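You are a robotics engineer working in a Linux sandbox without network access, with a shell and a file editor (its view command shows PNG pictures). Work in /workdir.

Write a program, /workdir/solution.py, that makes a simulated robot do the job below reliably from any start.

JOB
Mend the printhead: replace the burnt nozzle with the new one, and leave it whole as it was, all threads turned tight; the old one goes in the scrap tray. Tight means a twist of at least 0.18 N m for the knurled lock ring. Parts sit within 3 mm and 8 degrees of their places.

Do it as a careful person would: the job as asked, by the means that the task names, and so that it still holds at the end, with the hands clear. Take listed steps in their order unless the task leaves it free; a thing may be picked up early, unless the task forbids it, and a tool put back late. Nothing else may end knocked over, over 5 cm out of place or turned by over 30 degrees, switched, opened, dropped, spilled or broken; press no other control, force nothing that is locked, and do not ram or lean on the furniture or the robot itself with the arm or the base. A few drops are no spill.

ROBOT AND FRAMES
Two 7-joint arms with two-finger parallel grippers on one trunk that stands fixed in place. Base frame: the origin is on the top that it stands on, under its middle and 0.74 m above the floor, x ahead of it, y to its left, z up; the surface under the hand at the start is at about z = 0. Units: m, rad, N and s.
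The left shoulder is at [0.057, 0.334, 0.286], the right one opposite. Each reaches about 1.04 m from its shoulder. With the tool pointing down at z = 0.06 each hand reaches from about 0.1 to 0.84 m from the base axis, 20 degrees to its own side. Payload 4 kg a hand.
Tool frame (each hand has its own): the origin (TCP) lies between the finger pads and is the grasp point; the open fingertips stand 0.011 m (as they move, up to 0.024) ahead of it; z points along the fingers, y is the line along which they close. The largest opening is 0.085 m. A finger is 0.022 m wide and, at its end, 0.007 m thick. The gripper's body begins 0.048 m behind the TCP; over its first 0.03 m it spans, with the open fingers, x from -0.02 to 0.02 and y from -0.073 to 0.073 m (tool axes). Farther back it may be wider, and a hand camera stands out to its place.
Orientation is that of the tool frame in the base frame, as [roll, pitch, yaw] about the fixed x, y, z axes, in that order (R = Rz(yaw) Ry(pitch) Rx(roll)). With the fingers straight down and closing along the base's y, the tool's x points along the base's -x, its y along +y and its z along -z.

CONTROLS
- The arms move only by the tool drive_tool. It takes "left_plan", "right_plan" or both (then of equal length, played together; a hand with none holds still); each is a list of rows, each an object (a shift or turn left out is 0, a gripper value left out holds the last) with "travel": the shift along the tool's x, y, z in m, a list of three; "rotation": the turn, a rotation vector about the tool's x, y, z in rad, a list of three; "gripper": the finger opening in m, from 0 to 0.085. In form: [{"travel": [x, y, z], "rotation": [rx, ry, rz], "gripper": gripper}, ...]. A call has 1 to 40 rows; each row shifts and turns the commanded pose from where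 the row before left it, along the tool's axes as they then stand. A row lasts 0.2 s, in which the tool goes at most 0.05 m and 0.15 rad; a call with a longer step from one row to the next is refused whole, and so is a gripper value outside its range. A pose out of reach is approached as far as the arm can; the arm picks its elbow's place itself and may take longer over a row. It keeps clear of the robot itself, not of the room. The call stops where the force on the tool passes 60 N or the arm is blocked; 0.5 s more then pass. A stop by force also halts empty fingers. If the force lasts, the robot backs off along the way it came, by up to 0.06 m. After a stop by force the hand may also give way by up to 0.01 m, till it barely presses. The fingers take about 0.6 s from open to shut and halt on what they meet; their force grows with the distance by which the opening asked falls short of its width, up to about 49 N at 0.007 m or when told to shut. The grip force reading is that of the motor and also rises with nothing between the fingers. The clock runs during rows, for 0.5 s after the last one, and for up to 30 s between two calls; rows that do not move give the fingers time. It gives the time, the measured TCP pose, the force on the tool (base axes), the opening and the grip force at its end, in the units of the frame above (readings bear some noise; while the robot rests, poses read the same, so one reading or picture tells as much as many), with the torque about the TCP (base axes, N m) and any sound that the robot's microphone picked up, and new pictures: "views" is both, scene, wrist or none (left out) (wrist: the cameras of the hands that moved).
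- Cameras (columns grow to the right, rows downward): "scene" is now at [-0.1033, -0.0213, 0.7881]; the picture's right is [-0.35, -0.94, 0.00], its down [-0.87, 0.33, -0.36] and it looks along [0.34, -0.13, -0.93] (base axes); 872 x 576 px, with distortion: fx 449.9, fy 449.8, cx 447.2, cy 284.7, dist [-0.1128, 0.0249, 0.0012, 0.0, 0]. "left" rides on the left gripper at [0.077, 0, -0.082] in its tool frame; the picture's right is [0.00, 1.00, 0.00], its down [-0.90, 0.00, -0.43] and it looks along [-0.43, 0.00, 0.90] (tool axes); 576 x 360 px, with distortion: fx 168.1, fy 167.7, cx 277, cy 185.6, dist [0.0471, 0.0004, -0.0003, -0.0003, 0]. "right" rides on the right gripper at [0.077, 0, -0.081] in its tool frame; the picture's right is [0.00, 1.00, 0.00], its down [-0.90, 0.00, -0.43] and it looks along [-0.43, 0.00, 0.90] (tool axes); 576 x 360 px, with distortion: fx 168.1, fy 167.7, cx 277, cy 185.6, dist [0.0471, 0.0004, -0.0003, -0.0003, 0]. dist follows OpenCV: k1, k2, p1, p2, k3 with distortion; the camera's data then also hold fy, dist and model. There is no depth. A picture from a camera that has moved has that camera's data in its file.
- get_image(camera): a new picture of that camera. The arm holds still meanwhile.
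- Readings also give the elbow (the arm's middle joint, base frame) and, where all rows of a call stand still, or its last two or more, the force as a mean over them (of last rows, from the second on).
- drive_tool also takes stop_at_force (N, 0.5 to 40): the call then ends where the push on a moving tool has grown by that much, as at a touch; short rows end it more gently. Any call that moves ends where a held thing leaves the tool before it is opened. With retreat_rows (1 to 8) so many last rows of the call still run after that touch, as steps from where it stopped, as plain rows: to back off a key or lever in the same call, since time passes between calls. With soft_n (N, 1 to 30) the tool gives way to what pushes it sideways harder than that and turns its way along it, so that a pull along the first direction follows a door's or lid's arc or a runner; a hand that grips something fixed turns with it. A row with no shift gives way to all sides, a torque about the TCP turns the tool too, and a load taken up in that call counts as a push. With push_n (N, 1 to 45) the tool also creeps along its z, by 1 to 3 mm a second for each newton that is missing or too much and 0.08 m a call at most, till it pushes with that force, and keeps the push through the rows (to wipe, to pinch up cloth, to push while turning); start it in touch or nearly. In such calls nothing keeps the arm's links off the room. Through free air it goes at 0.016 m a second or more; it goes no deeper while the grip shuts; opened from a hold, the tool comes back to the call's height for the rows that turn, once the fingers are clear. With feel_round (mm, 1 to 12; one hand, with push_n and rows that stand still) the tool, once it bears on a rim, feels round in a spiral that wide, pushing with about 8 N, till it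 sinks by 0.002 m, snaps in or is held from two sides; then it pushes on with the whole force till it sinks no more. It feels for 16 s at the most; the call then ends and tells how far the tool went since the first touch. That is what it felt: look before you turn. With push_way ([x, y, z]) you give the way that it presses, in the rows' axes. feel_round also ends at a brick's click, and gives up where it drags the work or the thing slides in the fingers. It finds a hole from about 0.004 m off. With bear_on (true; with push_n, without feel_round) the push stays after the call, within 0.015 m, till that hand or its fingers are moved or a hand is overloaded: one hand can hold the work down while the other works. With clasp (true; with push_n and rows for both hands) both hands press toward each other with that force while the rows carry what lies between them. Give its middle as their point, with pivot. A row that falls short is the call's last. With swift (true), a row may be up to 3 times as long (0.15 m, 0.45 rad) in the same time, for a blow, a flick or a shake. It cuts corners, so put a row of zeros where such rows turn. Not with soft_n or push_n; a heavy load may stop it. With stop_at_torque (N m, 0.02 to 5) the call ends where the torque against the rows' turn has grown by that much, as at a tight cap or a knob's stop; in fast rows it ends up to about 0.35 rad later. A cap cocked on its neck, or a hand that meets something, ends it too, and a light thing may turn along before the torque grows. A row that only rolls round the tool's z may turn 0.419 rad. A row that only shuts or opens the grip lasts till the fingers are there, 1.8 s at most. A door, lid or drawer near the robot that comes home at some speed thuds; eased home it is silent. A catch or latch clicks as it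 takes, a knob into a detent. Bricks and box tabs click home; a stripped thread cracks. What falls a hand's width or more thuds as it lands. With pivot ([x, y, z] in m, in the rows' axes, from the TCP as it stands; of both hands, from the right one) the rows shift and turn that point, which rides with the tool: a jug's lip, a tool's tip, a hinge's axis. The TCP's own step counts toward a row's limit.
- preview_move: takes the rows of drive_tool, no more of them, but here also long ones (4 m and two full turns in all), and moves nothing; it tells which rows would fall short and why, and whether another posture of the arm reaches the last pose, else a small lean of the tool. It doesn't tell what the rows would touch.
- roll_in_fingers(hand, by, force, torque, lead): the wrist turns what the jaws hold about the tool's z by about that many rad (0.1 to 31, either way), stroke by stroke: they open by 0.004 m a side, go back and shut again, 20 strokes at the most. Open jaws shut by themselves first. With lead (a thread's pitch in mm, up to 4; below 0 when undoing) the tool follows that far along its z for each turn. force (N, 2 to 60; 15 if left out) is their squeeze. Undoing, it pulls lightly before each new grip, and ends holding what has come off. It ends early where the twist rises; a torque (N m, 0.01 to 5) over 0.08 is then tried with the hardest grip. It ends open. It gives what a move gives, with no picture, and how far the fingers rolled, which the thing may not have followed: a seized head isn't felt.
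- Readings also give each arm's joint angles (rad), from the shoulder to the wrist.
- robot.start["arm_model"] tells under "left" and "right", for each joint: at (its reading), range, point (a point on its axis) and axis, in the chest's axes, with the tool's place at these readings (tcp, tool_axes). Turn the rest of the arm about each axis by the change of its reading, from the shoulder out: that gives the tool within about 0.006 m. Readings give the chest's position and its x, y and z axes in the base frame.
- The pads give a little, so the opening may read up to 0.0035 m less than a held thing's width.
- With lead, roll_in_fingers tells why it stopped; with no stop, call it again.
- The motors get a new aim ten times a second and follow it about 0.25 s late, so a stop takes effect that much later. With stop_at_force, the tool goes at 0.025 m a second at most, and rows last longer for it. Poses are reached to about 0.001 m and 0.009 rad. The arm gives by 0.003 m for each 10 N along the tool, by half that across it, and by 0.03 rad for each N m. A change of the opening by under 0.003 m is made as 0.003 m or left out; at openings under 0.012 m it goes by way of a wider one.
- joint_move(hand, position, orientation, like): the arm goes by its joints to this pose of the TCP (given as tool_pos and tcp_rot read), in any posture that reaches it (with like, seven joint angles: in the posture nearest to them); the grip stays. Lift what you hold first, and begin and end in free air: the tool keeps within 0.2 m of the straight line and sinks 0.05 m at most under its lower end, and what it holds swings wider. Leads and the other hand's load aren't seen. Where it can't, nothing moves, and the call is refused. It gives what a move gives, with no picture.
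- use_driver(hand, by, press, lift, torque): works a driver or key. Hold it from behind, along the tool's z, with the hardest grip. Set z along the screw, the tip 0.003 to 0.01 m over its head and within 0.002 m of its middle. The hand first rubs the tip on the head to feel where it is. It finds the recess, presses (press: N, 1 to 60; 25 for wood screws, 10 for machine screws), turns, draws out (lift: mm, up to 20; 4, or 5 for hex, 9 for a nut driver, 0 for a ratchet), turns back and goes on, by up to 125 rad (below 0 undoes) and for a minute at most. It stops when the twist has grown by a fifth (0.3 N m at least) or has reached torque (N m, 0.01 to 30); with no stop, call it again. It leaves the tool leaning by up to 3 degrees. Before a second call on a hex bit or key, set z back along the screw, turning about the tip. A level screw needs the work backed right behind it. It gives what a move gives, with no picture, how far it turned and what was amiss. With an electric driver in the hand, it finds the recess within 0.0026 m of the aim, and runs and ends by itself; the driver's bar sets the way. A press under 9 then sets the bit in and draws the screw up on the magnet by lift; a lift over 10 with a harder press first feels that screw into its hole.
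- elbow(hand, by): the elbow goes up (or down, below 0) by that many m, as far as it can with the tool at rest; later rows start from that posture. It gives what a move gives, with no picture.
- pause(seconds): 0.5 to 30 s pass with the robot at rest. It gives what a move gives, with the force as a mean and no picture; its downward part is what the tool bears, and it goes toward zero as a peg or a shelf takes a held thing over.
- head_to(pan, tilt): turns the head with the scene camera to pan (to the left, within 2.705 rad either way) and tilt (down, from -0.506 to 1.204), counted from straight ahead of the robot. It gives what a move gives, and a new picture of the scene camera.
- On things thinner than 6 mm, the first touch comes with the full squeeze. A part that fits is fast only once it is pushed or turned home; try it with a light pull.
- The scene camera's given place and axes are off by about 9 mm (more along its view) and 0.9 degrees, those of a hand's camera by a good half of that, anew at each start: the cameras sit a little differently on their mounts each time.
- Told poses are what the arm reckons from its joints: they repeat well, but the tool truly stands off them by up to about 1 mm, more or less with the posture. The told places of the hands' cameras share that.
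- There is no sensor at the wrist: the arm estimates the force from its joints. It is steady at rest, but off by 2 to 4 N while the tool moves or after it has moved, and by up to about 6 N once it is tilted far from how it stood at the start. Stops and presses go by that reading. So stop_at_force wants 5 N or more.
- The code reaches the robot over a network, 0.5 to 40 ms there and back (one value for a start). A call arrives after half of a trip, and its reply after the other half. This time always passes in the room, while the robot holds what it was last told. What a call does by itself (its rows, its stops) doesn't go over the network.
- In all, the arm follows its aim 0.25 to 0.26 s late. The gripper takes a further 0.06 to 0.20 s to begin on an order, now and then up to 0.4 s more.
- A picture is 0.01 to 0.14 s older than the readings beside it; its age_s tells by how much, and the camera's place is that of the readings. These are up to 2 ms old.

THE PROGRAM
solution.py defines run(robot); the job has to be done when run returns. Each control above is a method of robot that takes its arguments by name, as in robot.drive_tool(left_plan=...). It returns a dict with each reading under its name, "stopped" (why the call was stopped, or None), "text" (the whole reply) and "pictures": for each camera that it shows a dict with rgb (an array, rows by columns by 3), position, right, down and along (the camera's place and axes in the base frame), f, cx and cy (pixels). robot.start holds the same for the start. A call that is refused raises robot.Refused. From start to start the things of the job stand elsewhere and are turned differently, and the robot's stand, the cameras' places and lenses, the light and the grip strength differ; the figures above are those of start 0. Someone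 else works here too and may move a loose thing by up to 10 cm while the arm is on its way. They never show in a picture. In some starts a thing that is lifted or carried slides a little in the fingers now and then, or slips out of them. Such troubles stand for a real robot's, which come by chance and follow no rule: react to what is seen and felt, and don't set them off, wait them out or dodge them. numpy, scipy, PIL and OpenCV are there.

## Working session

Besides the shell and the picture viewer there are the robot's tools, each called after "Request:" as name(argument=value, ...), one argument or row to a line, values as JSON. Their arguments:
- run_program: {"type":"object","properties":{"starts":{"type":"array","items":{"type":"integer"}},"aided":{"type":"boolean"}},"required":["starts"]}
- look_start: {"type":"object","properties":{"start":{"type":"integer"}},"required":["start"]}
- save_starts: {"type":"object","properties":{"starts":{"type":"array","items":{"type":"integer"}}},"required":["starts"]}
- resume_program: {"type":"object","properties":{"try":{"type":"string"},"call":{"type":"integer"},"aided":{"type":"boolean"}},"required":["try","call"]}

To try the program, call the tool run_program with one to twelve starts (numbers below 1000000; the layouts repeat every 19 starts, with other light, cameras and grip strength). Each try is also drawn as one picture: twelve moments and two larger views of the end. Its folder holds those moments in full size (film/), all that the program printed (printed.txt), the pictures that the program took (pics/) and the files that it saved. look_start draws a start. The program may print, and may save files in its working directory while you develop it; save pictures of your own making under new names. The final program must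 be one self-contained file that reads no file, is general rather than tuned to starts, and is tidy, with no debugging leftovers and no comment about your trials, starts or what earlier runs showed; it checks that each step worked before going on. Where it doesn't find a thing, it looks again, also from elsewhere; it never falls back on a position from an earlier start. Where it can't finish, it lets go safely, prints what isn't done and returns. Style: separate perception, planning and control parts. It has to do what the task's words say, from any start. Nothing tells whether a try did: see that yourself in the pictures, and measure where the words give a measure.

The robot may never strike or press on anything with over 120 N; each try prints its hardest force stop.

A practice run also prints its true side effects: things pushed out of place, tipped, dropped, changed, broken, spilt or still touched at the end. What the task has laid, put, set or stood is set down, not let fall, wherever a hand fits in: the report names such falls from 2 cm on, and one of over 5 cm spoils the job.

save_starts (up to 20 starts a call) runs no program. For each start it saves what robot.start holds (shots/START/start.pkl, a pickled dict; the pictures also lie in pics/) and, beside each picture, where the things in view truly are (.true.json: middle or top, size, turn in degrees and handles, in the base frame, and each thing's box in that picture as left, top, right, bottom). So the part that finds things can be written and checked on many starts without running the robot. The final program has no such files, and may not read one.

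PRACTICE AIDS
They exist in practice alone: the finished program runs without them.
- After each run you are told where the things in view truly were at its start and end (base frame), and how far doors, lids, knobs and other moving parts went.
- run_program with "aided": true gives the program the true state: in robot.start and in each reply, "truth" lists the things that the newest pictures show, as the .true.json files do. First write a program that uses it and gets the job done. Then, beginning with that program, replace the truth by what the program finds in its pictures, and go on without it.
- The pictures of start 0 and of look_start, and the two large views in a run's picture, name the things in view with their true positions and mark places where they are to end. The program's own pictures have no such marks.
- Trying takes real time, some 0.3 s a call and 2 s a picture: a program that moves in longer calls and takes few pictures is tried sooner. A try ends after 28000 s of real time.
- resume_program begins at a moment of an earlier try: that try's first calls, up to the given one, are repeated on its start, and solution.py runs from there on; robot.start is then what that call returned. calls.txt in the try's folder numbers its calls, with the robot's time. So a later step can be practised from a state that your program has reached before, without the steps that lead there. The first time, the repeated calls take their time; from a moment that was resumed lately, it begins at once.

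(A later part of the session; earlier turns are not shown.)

```bash
cd /workdir && cat src/20_perception.py
```

```text
# ============================================================================
# Perception
# ============================================================================


def ramp(values, zero, one):
    return np.clip((values - zero) / (one - zero), 0, 1)


def disc(size):
    return cv2.getStructuringElement(cv2.MORPH_ELLIPSE, (size, size))


@dataclass
class Camera:
    """A pinhole camera. Its pose's axes are the picture's right, its down and the view."""
    pose: Pose
    focal: np.ndarray
    centre: np.ndarray

    def project(self, points):
        local = (points - self.pose.p) @ self.pose.R
        return local[..., :2] / np.maximum(local[..., 2:], 0.005) * self.focal + self.centre

    def onto_level(self, pixels, height):
        flat = (np.asarray(pixels) - self.centre) / self.focal
        rays = np.concatenate([flat, np.ones_like(flat[..., :1])], -1) @ self.pose.R.T
        return self.pose.p + rays * (height - self.pose.p[2]) / np.minimum(rays[..., 2:], -1e-3)

    def remounted(self, correction):
        return Camera(self.pose @ correction, self.focal, self.centre)


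class Picture:
    """An undistorted picture, and how far each of its pixels is of each colour.

    Colours are taken against that of the table, which removes the light's cast and strength."""

    def __init__(self, data):
        axes = np.stack([data["right"], data["down"], data["along"]], 1)
        self.camera = Camera(Pose(np.array(data["position"]), Rotation.from_matrix(axes).as_matrix()),
                             vec(data["f"], data.get("fy", data["f"])), vec(data["cx"], data["cy"]))
        (fx, fy), (cx, cy) = self.camera.focal, self.camera.centre
        matrix = np.array([[fx, 0, cx], [0, fy, cy], [0, 0, 1]])
        rgb = np.asarray(data["rgb"], np.float32)
        self.size = rgb.shape[1::-1]
        maps = cv2.initUndistortRectifyMap(matrix, np.array(data.get("dist", np.zeros(5))), None, matrix,
                                           self.size, cv2.CV_32FC1)
        undistorted = cv2.GaussianBlur(cv2.remap(rgb, *maps, cv2.INTER_LINEAR), (0, 0), 0.5)
        self._classify((undistorted + 4) / (self._table_colour(rgb) + 4))

    @staticmethod
    def _table_colour(rgb):
        pixels = rgb[::4, ::4].reshape(-1, 3)
        r, g, b = pixels.T
        wooden = (r > 30) & (r < 252) & (g > 0.66 * r) & (g < 1.08 * r) & (b > 0.42 * g) & (b < 0.84 * g)
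        return np.median(pixels[wooden], 0) if wooden.mean() > 0.03 else np.float32(255)

    def _classify(self, rgb):
        redness, yellowness = np.log(rgb[..., 0] / rgb[..., 1]), np.log(rgb[..., 1] / rgb[..., 2])
        self.brightness = rgb.max(-1)
        seen = ramp(self.brightness, 0.12, 0.22)
        plain = ramp(np.abs(redness), 0.4, 0.2)
        wood = seen * ramp(np.abs(redness), 0.3, 0.15) * ramp(yellowness, -0.3, -0.18) * ramp(yellowness, 0.5, 0.2)
        grey = plain * ramp(yellowness, -0.1, -0.22) * ramp(yellowness, -0.65, -0.5)
        dark = ramp(self.brightness, 0.5, 0.33) * ramp(np.abs(redness), 0.6, 0.4)
        brown = dark * ramp(cv2.GaussianBlur(redness, (0, 0), 1.0), 0.04, 0.12)
        self.hidden = self._reaching_the_border(dark - brown > 0.4)
        brown = cv2.morphologyEx(brown * ramp(yellowness, 1.6, 1.0), cv2.MORPH_OPEN, np.ones((3, 3)))
        brown = np.maximum(brown, cv2.dilate(brown, disc(15)) * dark * ramp(self.brightness, 0.3, 0.2) * ~self.hidden)
        gold = seen * ramp(yellowness, 0.2, 0.5) * ramp(redness, 0.6, 0.42) * ramp(redness, -0.3, -0.15)
        gleam = ramp(cv2.morphologyEx(self.brightness, cv2.MORPH_TOPHAT, disc(9)), 0.12, 0.3)
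        gold = np.maximum(gold, cv2.dilate(gold, disc(9)) * gleam * ramp(self.brightness, 1.05, 1.25))
        gold = cv2.morphologyEx(gold, cv2.MORPH_CLOSE, disc(5))
        self.colours = {
            "wood": np.minimum(wood, 1 - np.maximum(gold, dark)),
            "grey": grey * ramp(self.brightness, 0.4, 0.6),
            "steel": plain * ramp(yellowness, -0.05, -0.35),
            "brown": brown,
            "gold": gold,
            "orange": seen * ramp(redness - 0.25 * yellowness.clip(-0.4, 1), 0.15, 0.4) * ramp(redness, 1.3, 1.0),
            "red": seen * ramp(redness, 0.2, 0.55) * ramp(yellowness - 0.2 * redness, 0.2, -0.05),
            "teal": seen * ramp(redness, -0.3, -0.6) * ramp(yellowness, -0.6, -0.48),
            "blue": seen * ramp(redness, -0.22, -0.4) * ramp(yellowness, -0.48, -0.62),
        }

    @staticmethod
    def _reaching_the_border(mask):
        """The gripper, which hides what is behind it, is dark and reaches the picture's border."""
        labels = cv2.connectedComponents(mask.astype(np.uint8))[1]
        border = np.unique(np.r_[labels[0], labels[-1], labels[:, 0], labels[:, -1]])
        return cv2.dilate(np.isin(labels, border[border > 0]).astype(np.uint8), np.ones((3, 3))) > 0

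    def without(self, colour, clouds):
        """The picture with a colour blanked out where these sets of points show."""
        blank = np.zeros(self.hidden.shape, np.uint8)
        for points in clouds:
            points = points[(points - self.camera.pose.p) @ self.camera.pose.axis > 0.01]
            if len(points) > 2:
                cv2.fillConvexPoly(blank, cv2.convexHull(self.camera.project(points).astype(np.int32)), 1)
        picture = copy.copy(self)
        picture.colours = {**self.colours, colour: self.colours[colour] * (1 - blank)}
        picture.hidden = self.hidden | (blank > 0) & (self.colours[colour] > 0.2)
        return picture

    def sample(self, layer, points):
        """A layer's values where the points show; zero outside the picture."""
        pixels = self.camera.project(points).astype(np.float32)
        return cv2.remap(np.asarray(layer, np.float32), pixels.reshape(len(pixels), -1, 2).clip(-9, 9999), None,
                         cv2.INTER_LINEAR).reshape(pixels.shape[:-1])


# ---- Outlines ---------------------------------------------------------------

def coverage(outlines, pixels, softness):
    """How far each pixel lies within the convex hulls of these sets of picture points."""
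    depth = np.full(len(pixels), -np.inf)
    for outline in outlines:
        hull = outline[cv2.convexHull(outline.astype(np.float32), returnPoints=False)[:, 0]]
        inward = unit((np.roll(hull, -1, 0) - hull)[:, ::-1] * (-1, 1))
        depth = np.maximum(depth, (pixels @ inward.T - (hull * inward).sum(1)).min(1))
    return 0.5 + 0.5 * np.tanh(depth / (2 * softness))


class Patch:
    """The pixels of one picture round the place where a thing is thought to be."""

    def __init__(self, picture, thing, centre, margin):
        self.camera, self.hulls = picture.camera, thing.hulls()
        spread = np.linalg.norm(np.vstack(self.hulls) - thing.middle, axis=1).max() + margin
        corners = self.camera.project(centre + circle(1.1 * spread, 0, 12) @ self.camera.pose.R.T)
        low, high = np.clip([corners.min(0), corners.max(0)], 0, picture.size).astype(int)
        self.stride = max(1, int((high - low).max()) // 45)
        window = np.s_[low[1]:high[1]:self.stride, low[0]:high[0]:self.stride]
        self.pixels = np.mgrid[window][::-1].reshape(2, -1).T.astype(float)
        self.shown = picture.colours[thing.colour][window].ravel()
        telling = (self.shown + picture.colours["wood"][window].ravel()).clip(0.3, 1)
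        self.weights = telling * np.maximum(~picture.hidden[window].ravel(), self.shown)

    def drawn(self, pose):
        outlines = [self.camera.project(pose.apply(hull)) for hull in self.hulls]
        return coverage(outlines, self.pixels, 0.45 * self.stride)

    def misfit(self, pose):
        return self.weights * (self.drawn(pose) - self.shown)

    def overlap(self, pose):
        drawn = self.drawn(pose)
        return vec(self.weights @ np.minimum(drawn, self.shown), self.weights @ np.maximum(drawn, self.shown),
                   drawn.sum())


@dataclass
class Sighting:
    pose: Pose
    agreement: float     # the share of outline and colour that coincide


SLIDE = np.eye(6)[:2]
SLIDE_AND_TURN = np.eye(6)[[0, 1, 5]]
ANY_WAY = np.eye(6)


def fit_outline(thing, pictures, guess, freedoms, margin=0.008):
    """Move the thing's outline onto its colour. Freedoms are rows of (shift, turn) in base axes."""
    centre = guess.apply(thing.middle)
    patches = [patch for patch in (Patch(p, thing, centre, margin) for p in pictures) if len(patch.pixels)]
    if not patches:
        return Sighting(guess, 0.0)

    def moved(amounts):
        motion = amounts @ freedoms
        R = turn(motion[3:] * 0.05) @ guess.R
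        return Pose(centre + motion[:3] * 0.001 - R @ thing.middle, R)

    def misfit(amounts):
        return np.concatenate([*(patch.misfit(moved(amounts)) for patch in patches), 0.05 * amounts])

    def slopes(amounts):
        here = misfit(amounts)
        return np.stack([(misfit(amounts + step) - here) / 0.05 for step in 0.05 * np.eye(len(amounts))], 1)

    pose = moved(least_squares(misfit, np.zeros(len(freedoms)), slopes, x_scale=2.0, ftol=1e-4, max_nfev=25).x)
    both, either, drawn = sum(patch.overlap(pose) for patch in patches)
    return Sighting(pose, both / max(either, 0.5 * drawn, 1e-6))


def best_of(sightings):
    return max(sightings, key=lambda sighting: sighting.agreement)


def blobs(picture, thing):
    """The middles of patches of the thing's colour and size, likeliest first."""
    mask = (picture.colours[thing.colour] > 0.5).astype(np.uint8)
    _, _, stats, centres = cv2.connectedComponentsWithStats(mask)
    camera, points, found = picture.camera, np.vstack(thing.hulls()) - thing.middle, []
    for area, pixel in zip(stats[1:, cv2.CC_STAT_AREA], centres[1:]):
        if area >= 6:
            outline = camera.project(camera.onto_level(pixel, thing.middle[2]) + points).astype(np.float32)
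            size = area / max(cv2.contourArea(cv2.convexHull(outline)), 1e-3)
            if 0.15 < size < 7:
                found.append((abs(math.log(size)), pixel))
    return [pixel for _, pixel in sorted(found, key=lambda entry: entry[0])]


def triangulate(cameras, pixels):
    rays = [unit(camera.onto_level(pixel, -1.0) - camera.pose.p) for camera, pixel in zip(cameras, pixels)]
    across = [np.eye(3) - np.outer(ray, ray) for ray in rays]
    return np.linalg.lstsq(sum(across), sum(a @ camera.pose.p for a, camera in zip(across, cameras)), rcond=None)[0]


def meeting_points(part, pictures, near):
    """The points that show the part's colour in several pictures: first those seen in all, and near a place."""
    seen = [(picture.camera, pixel) for picture in pictures for pixel in blobs(picture, part)[:5]]
    found = []
    for (one, first), (other, second) in itertools.combinations(seen, 2):
        point = triangulate((one, other), (first, second))
        support = [camera for camera, pixel in seen if norm(camera.project(point) - pixel) < 7]
        if one is not other and len(support) > 1 and -0.01 < point[2] < 0.15:
            found.append((norm(point - near) - 0.1 * len(support), point))
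    points = []
    for _, point in sorted(found, key=lambda entry: entry[0]):
        if all(norm(point - other) > 0.015 for other in points):
            points.append(point)
    return points


def looks_like_top(part, picture, face):
    """Above zero if this end of a hollow part is its top, and below if it is its dark, wide mouth."""
    if part is DUCT:
        return 1 if find_marks(picture, face) else -1
    hole, mouth = part.bores
    within, rim = (picture.sample(picture.brightness, face.apply(circle(radius, 0, 48)))
                   for radius in ((hole + mouth) / 2, (mouth + part.radius) / 2))
    log('      end', round(np.percentile(within, 20) / (np.median(rim) + 1e-3), 2))  #DBG
    return np.percentile(within, 20) / (np.median(rim) + 1e-3) - 0.8


def right_way_round(part, pictures, pose):
    """Above zero if the part's ends are as the pose has them, and below if they are the other way round."""
    evidence = 0.0
    for picture, (end, sign) in itertools.product(pictures, ((pose, -1), (pose @ part.reversal, 1))):
        if part.bores:
            facing = unit(end.p - picture.camera.pose.p) @ end.axis
            log('      facing', sign, round(facing, 2)) if facing > 0.2 else 0  #DBG
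            evidence += sign * facing * looks_like_top(part, picture, end) if facing > 0.2 else 0
        else:
            stem = end.apply(np.linspace(0.003, 0.013, 8)[:, None] * UP)
            evidence -= sign * picture.sample(picture.colours["steel"], stem).mean()
    return evidence


def find_pose(part, pictures, place):
    """The part's pose, however it stands or lies, with its middle near a place."""
    turns = [np.eye(3)] + [about_z(k * np.pi / 6) @ about_y(part.lying_tilt) for k in range(12)]
    upright, *lying = [Pose(place - R @ part.middle, R) for R in turns]
    patches = [Patch(picture, part, place, 0.004) for picture in pictures]
    lying.sort(key=lambda pose: sum((patch.misfit(pose) ** 2).sum() for patch in patches))
    free = best_of(fit_outline(part, pictures, guess, ANY_WAY) for guess in [upright] + lying[:3])
    if free.pose.tilt > np.pi / 4:
        ways = [free, fit_outline(part, pictures, free.pose @ part.reversal, ANY_WAY)]
        free = max(ways, key=lambda way: way.agreement + 0.06 * right_way_round(part, pictures, way.pose)
                   - (way.pose.stance == UPSIDE_DOWN))
    middle, axis = free.pose.apply(part.middle), free.pose.axis
    heading = math.atan2(axis[1], axis[0])
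    standing = free.pose.tilt < np.pi / 4
    if standing:
        rest = fit_outline(part, pictures, part.resting(middle), SLIDE)
    else:
        rest = fit_outline(part, pictures, part.resting(middle, LYING, heading), SLIDE_AND_TURN)
    log('   pose', part.name, 'free', np.round(middle, 4), round(math.degrees(free.pose.tilt), 1), round(free.agreement, 3), 'rest', np.round(rest.pose.apply(part.middle), 4), round(rest.agreement, 3))  #DBG
    if norm(rest.pose.apply(part.middle) - middle) < 0.0035 and rest.agreement > free.agreement - 0.1:
        found = rest
    else:
        found = Sighting(Pose(free.pose.p, about_z(heading) @ about_y(free.pose.tilt)), free.agreement)
    if standing and part.bores and right_way_round(part, pictures, found.pose) < 0:
        found.pose = found.pose @ part.reversal
    return found


# ---- Fixtures ---------------------------------------------------------------

def probe_scores(fixture, pictures, places, yaw):
    """How well the pictures show the fixture at each place (0 to 1)."""
    scores = []
    for colour, probes in fixture.probes:
        points = places[:, None] + probes @ about_z(yaw).T
        shown = sum(p.sample(p.colours[colour], points).mean(1) for p in pictures)
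        in_view = sum(p.sample(~p.hidden, points).mean(1) for p in pictures)
        scores.append(shown / np.maximum(in_view, 0.6))
    return np.prod(scores, 0) ** (1 / len(scores))


def grid(centre, reach, step):
    offsets = np.arange(-reach, reach + step / 2, step)
    return np.array([(centre[0] + x, centre[1] + y, 0) for x in offsets for y in offsets])


def find_by_probes(fixture, pictures, around, reach):
    places, yaws = grid(around, reach, 0.011), np.arange(*fixture.yaws, 0.09)
    scores = np.array([probe_scores(fixture, pictures, places, yaw) for yaw in yaws])
    yaw, place = np.unravel_index(scores.argmax(), scores.shape)
    places, yaws = grid(places[place], 0.016, 0.002), yaws[yaw] + np.linspace(-0.12, 0.12, 17)
    scores = np.array([probe_scores(fixture, pictures, places, yaw) for yaw in yaws])
    weights = np.maximum(scores - 0.93 * scores.max(), 0) + 1e-12
    pose = Pose(np.average(places, 0, weights.sum(0)), about_z(np.average(yaws, 0, weights.sum(1))))
    return Sighting(pose, scores.max())


def find_by_outline(fixture, pictures, around, reach):
    places = [picture.camera.onto_level(pixel, fixture.middle[2]) - fixture.middle
              for picture in pictures for pixel in blobs(picture, fixture)[:2]]
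    places = np.array([place for place in places if np.abs(place - around)[:2].max() < reach] or [around])
    place = places[np.linalg.norm(places - places[:, None], axis=2).sum(1).argmin()]
    return best_of(fit_outline(fixture, pictures, Pose(place, about_z(yaw)), SLIDE_AND_TURN, 0.015)
                   for yaw in (0.0, np.pi / 3, -np.pi / 3))


def find_fixture(fixture, pictures, around, reach, agreement=0.7):
    """The fixture's pose within reach of a place, or None."""
    sighting = (find_by_probes if fixture.probes else find_by_outline)(fixture, pictures, around, reach)
    log('   fixture', fixture.name, len(pictures), round(sighting.agreement, 2), np.round(sighting.pose.p[:2], 3))  #DBG
    return sighting.pose if sighting.agreement > agreement else None


# ---- The duct's marks, and the hands' cameras -------------------------------

def find_marks(picture, face):
    """The pose of the wheel of dark marks on the duct's top, in a plane and near its origin, or None."""
    wheel = np.vstack([circle(radius, 0, 6 * DUCT_MARKS) for radius in (0.0135, 0.015, 0.0165)])
    wave = np.exp(1j * DUCT_MARKS * np.arctan2(wheel[:, 1], wheel[:, 0])) / len(wheel)
    darkness, middle = -np.log(picture.brightness + 0.1), np.zeros(3)
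    for reach, step in ((0.006, 0.0006), (0.0006, 0.00005)):
        places = grid(middle, reach, step)
        response = picture.sample(darkness, face.apply(places[:, None] + wheel)) @ wave
        best = np.abs(response).argmax()
        middle = places[best]
    log('      wheel', round(abs(response[best]), 3))  #DBG
    if abs(response[best]) < 0.07:
        return None
    return face @ Pose(middle, about_z(np.angle(response[best]) / DUCT_MARKS))


def with_duct_turn(picture, pose, known, marks_turn):
    """The upright duct's pose with its turn: that which its marks allow and lies nearest to the last known."""
    last = math.atan2(known.R[1, 0], known.R[0, 0])
    marks = find_marks(picture, Pose(pose.apply(UP * DUCT.length)))
    seen = turn_vector(marks.R @ marks_turn.T)[2] if marks else last
    log('   marks', bool(marks), round(math.degrees(last), 1), round(math.degrees(wrap((seen - last) * DUCT_MARKS) / DUCT_MARKS), 1))  #DBG
    return Pose(pose.p, about_z(last + wrap((seen - last) * DUCT_MARKS) / DUCT_MARKS))


def calibrate(cameras, pixels, around):
    """From told cameras and the pixels of the duct's top: their true mount, the printhead's axis and the error."""
    def mount(x):
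        return Pose(x[:3] * 0.004, turn(x[3:6] * 0.007))

    def errors(x):
        places = [camera.remounted(mount(x)).onto_level(pixel, DUCT_TOP) for camera, pixel in zip(cameras, pixels)]
        return np.r_[x[:6], (np.array(places) - around)[:, :2].ravel() * 1000 - np.tile(x[6:], len(places))]

    weights = np.r_[np.ones(6), np.full(2 * len(cameras), 3.0)]
    x = least_squares(lambda x: weights * errors(x), np.zeros(8)).x
    return mount(x), vec(*(around[:2] + x[6:] / 1000), 0), np.abs(errors(x)[6:]).max() / 1000
```

```bash
cd /workdir && cat src/30_planning.py
```

```text
# ============================================================================
# Planning
# ============================================================================

TABLE = block(Pose(np.zeros(3)), (-2, -2, -1), (2, 2, 0))
MAST = [Cylinder(Pose(vec(0, 0, 0)), 0.047, 0.06),
        block(Pose(np.zeros(3)), (-0.12, -0.028, 0.06), (0.073, 0.028, 0.11)),
        Cylinder(Pose(vec(-0.042, 0, 0.1)), 0.024, 0.8)]


LENS = vec(0.077, 0, -0.082)
HEADROOM = 0.052         # the hand travels over any loose part, also one that is not where it was seen
APPROACH = 0.04          # the last stretch to a grasp is this long and straight
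SWEEP = 0.06             # the length of a stroke that pushes a part out of a tight place
PLAY = 0.02              # by this much the open fingers are wider than the part between them


def tips_ahead(opening):
    """How far the fingertips stand ahead of the TCP at this opening."""
    link = 0.05715
    return 0.024 - link + math.sqrt(link ** 2 - (opening / 2 - 0.0062) ** 2)


def hand_spheres(opening):
    """Spheres (x, y, z, radius in the tool frame) that fill fingers, gripper and camera."""
    tip, half = tips_ahead(opening), opening / 2
    spheres = []
    for side in (-1, 1):
        for back, x in itertools.product((0.0035, 0.011, 0.019, 0.027), (-0.0075, 0.0, 0.0075)):
            spheres.append((x, side * (half + 0.0035), tip - back, 0.0037))
        for x in (-0.01, 0.01):
            spheres.append((x, side * (half + 0.0035), tip - 0.001, 0.0014))
        for x in (-0.004, 0.004):
            spheres.append((x, side * (half + 0.007), tip - 0.022, 0.007))
        spheres.append((0, side * (half + 0.010), tip - 0.036, 0.013))
        spheres.append((0, side * (half + 0.014), tip - 0.052, 0.017))
        spheres.append((0, side * (half / 2 + 0.031), -0.066, 0.021))
        spheres.append((0, side * (half / 4 + 0.042), -0.088, 0.021))
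        spheres.append((0.058, side * 0.024, -0.175, 0.025))
    spheres += [(0, 0, z, 0.045) for z in (-0.105, -0.14, -0.18, -0.22, -0.265, -0.31)]
    spheres += [(0.08, 0, -0.092, 0.023), (0.055, 0, -0.11, 0.02)]
    return np.array(spheres)


def clearance(centres, radii, obstacles):
    """The least gap between spheres (..., n, 3) and obstacles, for each set of spheres."""
    gap = np.full(centres.shape[:-2], np.inf)
    for obstacle in obstacles:
        gap = np.minimum(gap, (obstacle.distance(centres) - radii).min(-1))
    return gap


@dataclass
class Spheres:
    centres: np.ndarray
    radii: np.ndarray

    def distance(self, points):
        apart = np.linalg.norm(points[..., None, :] - self.centres, axis=-1)
        return (apart - self.radii).min(-1)


class ArmModel:
    """Kinematics of one arm. Plans use the posture in which the elbow is highest."""

    MARGINS = vec(0.05, 0.15, 0.1, 0.06, 0.7, 0.08, 0.3)
    LEAST_BENDS = vec(0.4, 0.3)      # of elbow and wrist
    STEPS = vec(0.045, 0.045, 0.045, 0.05, 0.08, 0.08, 0.11)     # the most that each joint turns in a row

    def __init__(self, model, chest):
        self.model, self.chest = model, np.array(chest)
        tool, joints, axes = self.forward(np.zeros(7))
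        self.signs = np.sign(axes.sum(1))
        self.low, self.high = np.sort(np.array(model["range"]).T * self.signs, 0) + [self.MARGINS, -self.MARGINS]
        self.low[[3, 5]] = self.LEAST_BENDS
        self.shoulder = vec(*joints[0, :2], joints[1, 2])
        self.upper, self.fore, self.wrist = np.diff([*joints[[1, 3, 5], 2], tool.p[2]])
        self.tool_at_zero = tool.R
        self.pillar = Cylinder(Pose(self.shoulder * (1, 1, 0)), 0.064, self.shoulder[2] + 0.05)
        self.rest = self.outward(self.shoulder + vec(0.32, 0.06 * np.sign(self.shoulder[1]), 0.04))

    def forward(self, angles):
        """The tool's pose, and a point and the axis of each joint."""
        frame, joints, axes = Pose(self.chest), [], []
        for angle, at, point, axis in zip(angles, *(self.model[k] for k in ("at", "point", "axis"))):
            point, axis = np.array(point), unit(np.array(axis))
            joints.append(frame.apply(point))
            axes.append(frame.R @ axis)
            R = turn(axis * (angle - at))
            frame = frame @ Pose(point - R @ point, R)
        tool = frame @ Pose(np.array(self.model["tcp"]), np.array(self.model["tool_axes"]).T)
        return tool, np.array(joints), np.array(axes)

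    def solve(self, poses):
        """For many poses: the joint angles (about z and y in turn), elbows, wrists, and whether it is in reach."""
        orientations = np.array([pose.R for pose in poses])
        wrists = np.array([pose.p for pose in poses]) - self.wrist * orientations[:, :, 2]
        line = wrists - self.shoulder
        span = np.linalg.norm(line, axis=1, keepdims=True)
        ahead = (self.upper ** 2 - self.fore ** 2 + span ** 2) / (2 * span)
        aside = np.sqrt(np.maximum(self.upper ** 2 - ahead ** 2, 1e-6))
        line = line / span
        elbows = self.shoulder + ahead * line + aside * unit(UP - line[:, 2:] * line)
        upper, fore = unit(elbows - self.shoulder), unit(wrists - elbows)
        hinge = unit(np.cross(upper, fore))
        heading = np.arctan2(-hinge[:, 0], hinge[:, 1])
        raised = np.arctan2(upper[:, 0] * np.cos(heading) + upper[:, 1] * np.sin(heading), upper[:, 2])
        bend = np.arccos(np.clip((upper * fore).sum(1), -1, 1))
        m = np.stack([np.cross(hinge, fore), hinge, fore], 1) @ orientations @ self.tool_at_zero.T
        angles = np.stack([heading, raised, 0 * bend, bend, np.arctan2(m[:, 1, 2], m[:, 0, 2]),
                           np.arccos(np.clip(m[:, 2, 2], -1, 1)), np.arctan2(m[:, 2, 1], -m[:, 2, 0])], 1)
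        return angles, elbows, wrists, ((angles > self.low) & (angles < self.high)).all(1)

    def poses(self, angles):
        """The tool's poses at joint angles such as solve gives."""
        upper = Rotation.from_euler("ZY", angles[:, :2])
        fore = upper * Rotation.from_rotvec(angles[:, 3:4] * (0, 1, 0))
        hand = fore * Rotation.from_euler("ZYZ", angles[:, 4:])
        places = self.shoulder + self.upper * upper.apply(UP) + self.fore * fore.apply(UP) + self.wrist * hand.apply(UP)
        return [Pose(p, R @ self.tool_at_zero) for p, R in zip(places, hand.as_matrix())]

    def posture(self, pose):
        """The joints' readings at a pose."""
        return self.solve([pose])[0][0] * self.signs

    def twist(self, pose):
        return -self.solve([pose])[0][0, 6]

    def link_spheres(self, elbows, wrists):
        steps = np.linspace(0, 1, 6)[None, 1:, None]
        upper = self.shoulder + steps * (elbows - self.shoulder)[:, None]
        fore = elbows[:, None] + steps * (wrists - elbows)[:, None]
        return np.concatenate([upper, fore], 1), np.full(10, 0.052)

    def resting_bodies(self):
        """The arm at rest, as obstacles for the other one."""
        _, elbows, wrists, _ = self.solve([self.rest])
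        links, radii = self.link_spheres(elbows, wrists)
        hand = hand_spheres(0.085)
        hand = np.vstack([hand[hand[:, 3] > 0.015], (0, 0, -0.01, 0.04)])
        return [self.pillar, Spheres(np.vstack([links[0], self.rest.apply(hand[:, :3])]), np.r_[radii, hand[:, 3]] + 0.01)]

    def outward(self, position, twist=0.0):
        """Fingers down with the last joint at `twist` from the middle of its range."""
        line = position - self.shoulder
        return hand_pose(position, math.atan2(line[1], line[0]) + np.pi + twist)


class Planner:
    """Finds clear poses and paths for one arm among the given obstacles."""

    def __init__(self, arm, obstacles, opening, load=None, shunned=()):
        self.arm, self.obstacles, self.shunned = arm, obstacles, shunned
        self.spheres = hand_spheres(opening)
        if load is not None:
            self.spheres = np.vstack([self.spheres, load])

    def gaps(self, poses):
        """The gap that hand and arm leave at each pose."""
        _, elbows, wrists, _ = self.arm.solve(poses)
        hand = np.array([pose.apply(self.spheres[:, :3]) for pose in poses])
        return np.minimum(clearance(hand, self.spheres[:, 3], self.obstacles + [self.arm.pillar]),
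                          clearance(*self.arm.link_spheres(elbows, wrists), self.obstacles))

    def room(self, poses):
        """The same, but -1 at poses out of reach."""
        in_reach, room = self.arm.solve(poses)[3], np.full(len(poses), -1.0)
        if in_reach.any():
            room[in_reach] = self.gaps(list(itertools.compress(poses, in_reach)))
        return room

    def is_clear(self, pose, body):
        return clearance(pose.apply(self.spheres[:, :3]), self.spheres[:, 3], [body]) > 0.001

    def lowest(self, pose):
        """The height of the hand's lowest point."""
        return pose.p[2] + (self.spheres[:, :3] @ pose.R[2] - self.spheres[:, 3]).min()

    def mishaps(self, pose):
        """How often a pose like this one has led to trouble."""
        return sum(norm(pose.p - bad.p) < 0.05 and np.trace(pose.R.T @ bad.R) > 2.6 for bad in self.shunned)

    def path(self, start, goal, margin=0.015):
        """The plainest clear way: up, across by the joints, and down. None if there is none."""
        if self.room([goal])[0] < -0.002:
            return None
        ends = self.gaps([start, goal])
        floor = HEADROOM + max(end.p[2] - self.lowest(end) for end in (start, goal))
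        lowest = 0.0 if norm((goal.p - start.p)[:2]) < 0.03 else floor
        best, best_gap = None, 0.0
        for height, bends, skew in self._ways((lowest, floor + 0.04, 0.16, 0.2, 0.25, 0.31)):
            first, last = self._raised(start, height), self._raised(goal, height)
            across = self._across(first, last, bends, skew)
            sags = min(pose.p[2] for pose in across) < min(first.p[2], last.p[2]) - 0.005
            if bends.any() and (sags or not self.arm.solve(across)[3].all()):
                continue
            poses = straight(start, first, 0.02) + across + straight(last, goal, 0.02)
            places, gaps = np.array([pose.p for pose in poses]), self.gaps(poses)
            gone, to_go = (np.linalg.norm(places - end.p, axis=1) for end in (start, goal))
            if (gaps > np.minimum(np.minimum(ends[0] + 0.2 * gone, ends[1] + 0.2 * to_go), margin) - 0.002).all():
                return poses
            # A hand that is hemmed in at the start only has to come free by and by.
            least_gap = (gaps - np.minimum(ends[0] - 0.003 + 0.1 * gone, 0)).min()
            if least_gap > best_gap:
                best, best_gap = poses, least_gap
        return best

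    @staticmethod
    def _ways(heights):
        """(height, how the joints bend aside on the way across, how late they do): plain ones, then random ones."""
        for height, (shoulder, elbow) in itertools.product(heights, ((0, 0), (-0.1, 0), (0.1, -0.35), (-0.2, 0.2))):
            yield height, vec(0, shoulder, 0, elbow, 0, -shoulder - elbow, 0), 1.0
        random = np.random.default_rng(0)
        for spread in np.linspace(0.15, 0.6, 400):
            bends = random.normal(0, spread, 7) * (0.5, 0.8, 0, 1.5, 0.7, 1, 1)
            yield random.choice(heights), bends, 2 ** random.uniform(-1.2, 1.2)

    def _raised(self, pose, height):
        """The pose brought up to a height, or as near to it as the arm can."""
        way = [pose] + straight(pose, pose.shifted(UP * max(height - pose.p[2], 0)), 0.01)
        return way[np.cumprod(self.arm.solve(way)[3][1:]).sum()]

    def _across(self, first, last, bends, skew):
        """Poses from one to the other by the joints."""
        here, there = self.arm.solve([first, last])[0]
        steps = np.linspace(0, 1, 400)[:, None]
        angles = here + steps * (there - here) + np.sin(np.pi * steps ** skew) * bends
        rows = np.cumsum(np.abs(np.diff(angles, axis=0) / self.arm.STEPS).max(1)).astype(int)
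        between = angles[1:-1][np.diff(rows) > 0]
        return (self.arm.poses(between) if len(between) else []) + [last]


def straight(start, goal, step, turn_step=0.12):
    """Poses on the straight line after start, up to goal."""
    shift, rotation = goal.p - start.p, turn_vector(start.R.T @ goal.R)
    count = math.ceil(max(norm(shift) / step, norm(rotation) / turn_step) - 1e-6)
    return [Pose(start.p + shift * k / count, start.R @ turn(rotation * k / count)) for k in range(1, count + 1)]


def load_spheres(part, hold):
    """Spheres that outline a held part, in the tool frame."""
    points = np.vstack([circle(radius, z, 8) for z in np.linspace(0.002, part.length - 0.002, 3)
                        for radius in (0.0, part.radius - 0.002)])
    return np.c_[hold.apply(np.unique(points, axis=0)), np.full(27, 0.002)]


def viewpoints(planner, target, count, ahead=0.055, margin=0.012):
    """Clear hand poses from which the camera sees the target from directions far apart."""
    slants = [np.zeros(3)] + [slant * side for slant in (0.35, 0.7) for side in circle(1, 0, 8)]
    turns = [turn(slant) @ about_z(k * np.pi / 8) @ FINGERS_DOWN for slant in slants for k in range(16)]
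    poses = [Pose(target - R @ vec(-0.005, 0, ahead), R) for R in turns]
    lenses = np.array([pose.apply(LENS) for pose in poses])
    sights = target + np.linspace(0.2, 0.9, 12)[:, None] * (lenses - target)[:, None]
    room = np.minimum(planner.room(poses), planner.room([pose.shifted(0.05 * UP) for pose in poses]))
    usable = (room > margin) & (clearance(sights, 0.0, planner.obstacles) > 0.004)
    poses = [pose for pose, good in zip(poses, usable) if good]
    directions = unit(lenses[usable] - target)
    worth = -2 * np.maximum(directions[:, 2] - 0.9, 0)
    worth -= [0.8 * angle_between(pose.axis, -UP) + planner.mishaps(pose) for pose in poses]
    chosen, apart = [], np.array([0.1 * abs(planner.arm.twist(pose)) + 1 for pose in poses])
    while poses and len(chosen) < count:
        index = (apart + worth - 9 * (apart < 0.25)).argmax()
        if apart[index] < 0.25:
            break
        chosen.append(poses[index])
        apart = np.minimum(apart, np.linalg.norm(directions - directions[index], axis=1))
    return sorted(chosen, key=planner.arm.twist)


@cache
def grasps(part):
    """(cost, the tool's pose in the part's frame), the best first: the pads lie along the axis and lean in their plane."""
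    ahead, found = tips_ahead(part.width), []
    pad = np.array([(x, 0, ahead - back) for x in np.linspace(-0.011, 0.011, 23) for back in np.linspace(0, 0.036, 37)])
    flange = math.sqrt(part.radius ** 2 - (part.width / 2) ** 2) or part.radius
    low, high = next((z0, z1) for z0, r0, z1, _ in part.profile if 2 * r0 == part.width)
    gripped = np.arange(low, high, 0.0005)[:, None] * UP
    for lean in np.radians((0, 15, -15, 30, -30, 45, -45, 60, -60, 80, -80, 90, -90)):
        R = FINGERS_DOWN @ about_y(lean)
        for aside in np.arange(-0.010, 0.0101, 0.002) if lean else (0.0,):
            grasp = Pose(vec(aside, 0, 0) - (ahead - 0.008) * R[:, 2], R)
            points = grasp.apply(pad)
            grasp = grasp.shifted(UP * (part.reach - points[np.abs(points[:, 0]) <= flange, 2].min()))
            x, _, z = grasp.inverse().apply(gripped).T
            contact = 0.0005 * np.sum((np.abs(x) < 0.0095) & (z < ahead - 0.0015))
            if contact >= 0.005:
                cost = abs(lean) + 60 * max(0.012 - contact, 0) + 10 * abs(aside)
                found += [(cost, grasp), (cost, part.reversal @ grasp)] if part.bores else [(cost, grasp)]
    return sorted(found, key=lambda entry: entry[0])


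def spins(pose, count=24):
    return [pose.spun(k * 2 * np.pi / count) for k in range(count)]


def pose_costs(planner, poses):
    """How awkward each working pose is, with its ways out upwards and backwards; infinite where it can't be taken."""
    costs = {k: 0.0 for k, pose in enumerate(poses) if abs(pose.R[2, 1]) < 0.25 and planner.lowest(pose) > 0}
    for up, back, wanted, weight in ((0, 0, 0.01, 30), (0.05, 0, 0.02, 10), (0, APPROACH, 0.02, 10)):
        room = planner.room([poses[k].shifted(up * UP - back * poses[k].axis) for k in costs]) if costs else []
        costs = {k: costs[k] + weight * max(wanted - gap, 0) for k, gap in zip(costs, room) if gap > 0}
    twists = planner.arm.solve([poses[k] for k in costs])[0][:, 6] if costs else []
    costs = {k: costs[k] + 0.06 * abs(twist) + 0.3 * planner.mishaps(poses[k]) ** 2 for k, twist in zip(costs, twists)}
    return np.array([costs.get(k, np.inf) for k in range(len(poses))])


def choose_goal(planner, hold, goals):
    """(cost, goal): the easiest of the poses in which a part that is held so may be put down."""
    costs = pose_costs(planner, [goal @ hold.inverse() for goal in goals])
    return min(zip(costs, goals), key=lambda entry: entry[0], default=(np.inf, None))


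def choose_grasp(planner, part, pose, goals):
    """(cost, the tool's pose in the part's frame) that serves both to take the part and to put it at a goal."""
    best = (np.inf, None)
    for base, grasp in grasps(part):
        if base >= best[0]:
            break
        choices = [spun @ grasp for spun in spins(Pose(np.zeros(3)))]
        costs = base + pose_costs(planner, [pose @ choice for choice in choices])
        for k in [k for k in costs.argsort() if costs[k] < best[0]][:None if len(goals) < 12 else 1]:
            best = min(best, (costs[k] + choose_goal(planner, choices[k].inverse(), goals)[0], choices[k]),
                       key=lambda entry: entry[0])
    return best


def move_costs(planner, part, places):
    """The cost of moving the part in one grasp between any two places, each given as the poses that it allows."""
    costs = np.array([[base / 2 + pose_costs(planner, [pose @ grasp for pose in poses]).min(initial=np.inf)
                       for base, grasp in grasps(part)] for poses in places])
    return 1 + (costs[:, None] + costs).min(-1)


def first_stop(part, pose, stops, hands):
    """The first stop on the easiest series of moves to a goal, or None. Each hand is given as (planner, goals)."""
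    places = [spins(pose)] + [spins(stop, 8) for stop in stops]
    moves = np.min([move_costs(planner, part, places + [goals]) for planner, goals in hands], 0)
    remaining = np.where([part.is_ready(stop) for stop in stops], moves[1:-1, -1], np.inf)
    for _ in range(3):
        remaining = np.minimum(remaining, (moves[1:-1, 1:-1] + remaining).min(1, initial=np.inf))
    totals = moves[0, 1:-1] + remaining
    return stops[totals.argmin()] if np.isfinite(totals).any() else None


def choose_sweep(planner, part, pose):
    """(cost, first pose, last pose) of the stroke by which shut fingers push the part to where it lies freest."""
    points, best = pose.apply(np.vstack([*part.hulls(), np.zeros(3)])), (np.inf, None, None)
    middle, level = pose.apply(part.middle), max(points[:, 2].min(), 0) + 0.003
    obstacles = [obstacle for obstacle in planner.obstacles if obstacle is not TABLE]
    hands = [hand_pose(np.zeros(3), k * np.pi / 8, lean) for k in range(16) for lean in (0.0, 0.4, 0.8)]
    for way in circle(1, 0, 16):
        gaps = clearance(points + np.linspace(0, SWEEP - 0.005, 8)[:, None, None] * way, 0.0, obstacles)
        if gaps.min() < min(gaps[0], 0) - 0.003:
            continue
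        behind = middle + (((points - middle) @ way).min() - 0.016) * way
        for hand in hands:
            first = hand.shifted(vec(*(behind - tips_ahead(0) * hand.axis)[:2], level - planner.lowest(hand)))
            last = first.shifted(SWEEP * way)
            cost = angle_between(hand.axis, -UP) + planner.mishaps(first) - 60 * min(gaps[-1], 0.06)
            stroke = [first.shifted(HEADROOM * UP), first, *straight(first, last, 0.015), last.shifted(HEADROOM * UP)]
            if cost < best[0] and planner.room(stroke).min() > 0.002 and planner.is_clear(first, part.body(pose)):
                best = (cost, first, last)
    return best


def settled_hold(tool, part, pose):
    """A part's pose in the tool frame once the pads have brought it into their middle plane."""
    hold = tool.inverse() @ pose
    R = turn(swing(hold.axis, hold.axis * (1, 0, 1))) @ hold.R
    return Pose(hold.apply(part.middle) * (1, 0, 1) - R @ part.middle, R)


class Bench:
    """What is known of the things on the table."""

    def __init__(self):
        self.fixtures, self.parts = {}, {}
        self.overview = None    # a picture that shows where the table is bare

    def obstacles(self, but=None):
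        bodies = [body for fixture, pose in self.fixtures.items() for body in fixture.bodies(pose)]
        return MAST + bodies + [part.body(pose) for part, pose in self.parts.items() if part is not but]

    def seat(self, part):
        return Pose(self.fixtures[PRINTHEAD].p + UP * part.seat)

    def is_mounted(self, pose):
        """Whether a part in this pose is on the printhead's axis."""
        return norm((pose.p - self.fixtures[PRINTHEAD].p)[:2]) < 0.006 and pose.tilt < 0.3

    def is_in_tray(self, part, pose):
        ends = self.fixtures[TRAY].inverse().apply(pose.apply([(0, 0, 0), (0, 0, part.length)]))
        return (np.abs(ends[:, :2]) < np.array(TRAY.size[:2]) / 2).all() and ends[:, 2].min() < 0.015

    def tray_goals(self):
        """Poses in which a nozzle is let go on the tray's floor: lying, or well leant over."""
        floor, poses = self.fixtures[TRAY].p + 0.006 * UP, []
        for heading in np.arange(16) * np.pi / 8:
            poses += spins(Pose(floor, about_z(heading)) @ Pose(vec(-0.022, 0, 0), about_y(0.85)))
            poses += spins(BURNT.resting(floor, LYING, heading).shifted(floor[2] * UP))
        return poses

    def spots(self, part):
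        """Free places on the table near the printhead, the best first."""
        head = self.fixtures[PRINTHEAD].p
        places = np.array([place for place in grid(head, 0.24, 0.02) if place[0] > 0.1])
        columns = places[:, None] + np.array([0.01, 0.06, 0.11])[:, None] * UP
        room = clearance(columns, part.radius, self.obstacles(part))
        from_new = np.linalg.norm(places - self.parts[NEW].p, axis=1) if part is not NEW and NEW in self.parts else 1.0
        bare = self.overview.sample(self.overview.colours["wood"], places[:, None] + circle(0.035, 0, 12)).mean(1)
        worth = (4 * np.minimum(room, 0.06) + np.minimum(from_new, 0.2) + 0.2 * bare
                 - np.linalg.norm(places - head, axis=1))
        return [places[k] for k in (-worth).argsort() if room[k] > 0.03 and bare[k] > 0.5]

    def stops(self, part):
        """The poses in which the part can rest on a few free places far apart, upright ones first."""
        places = []
        for spot in self.spots(part):
            if len(places) < 4 and spot[0] > 0.17 and all(norm(spot - place) > 0.12 for place in places):
                places.append(spot)
        ways = [(UPRIGHT, 0.0)] + [(LYING, k * np.pi / 6) for k in range(12)] + [(UPSIDE_DOWN, 0.0)] * bool(part.bores)
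        return [part.resting(place, *way) for way in ways for place in places]

    def without_lookalikes(self, picture, part):
        """The picture without the part's colour on other things that have it too."""
        fixtures = (LEAFLET, TRAY) if part is NEW else (LEAFLET,)
        clouds = [fixture.points(self.fixtures[fixture]) for fixture in fixtures if fixture in self.fixtures]
        if part is BURNT:
            clouds += [pose.apply(np.vstack(other.hulls())) for other, pose in self.parts.items() if other is not part]
        return picture.without(part.colour, clouds)

    def surface_over(self, place, but):
        """The lowest point over a place that lies within no obstacle."""
        column = place + np.arange(0, 0.15, 0.005)[:, None] * UP
        return column[(clearance(column[:, None], 0.0, self.obstacles(but)) > 0).argmax()]
```

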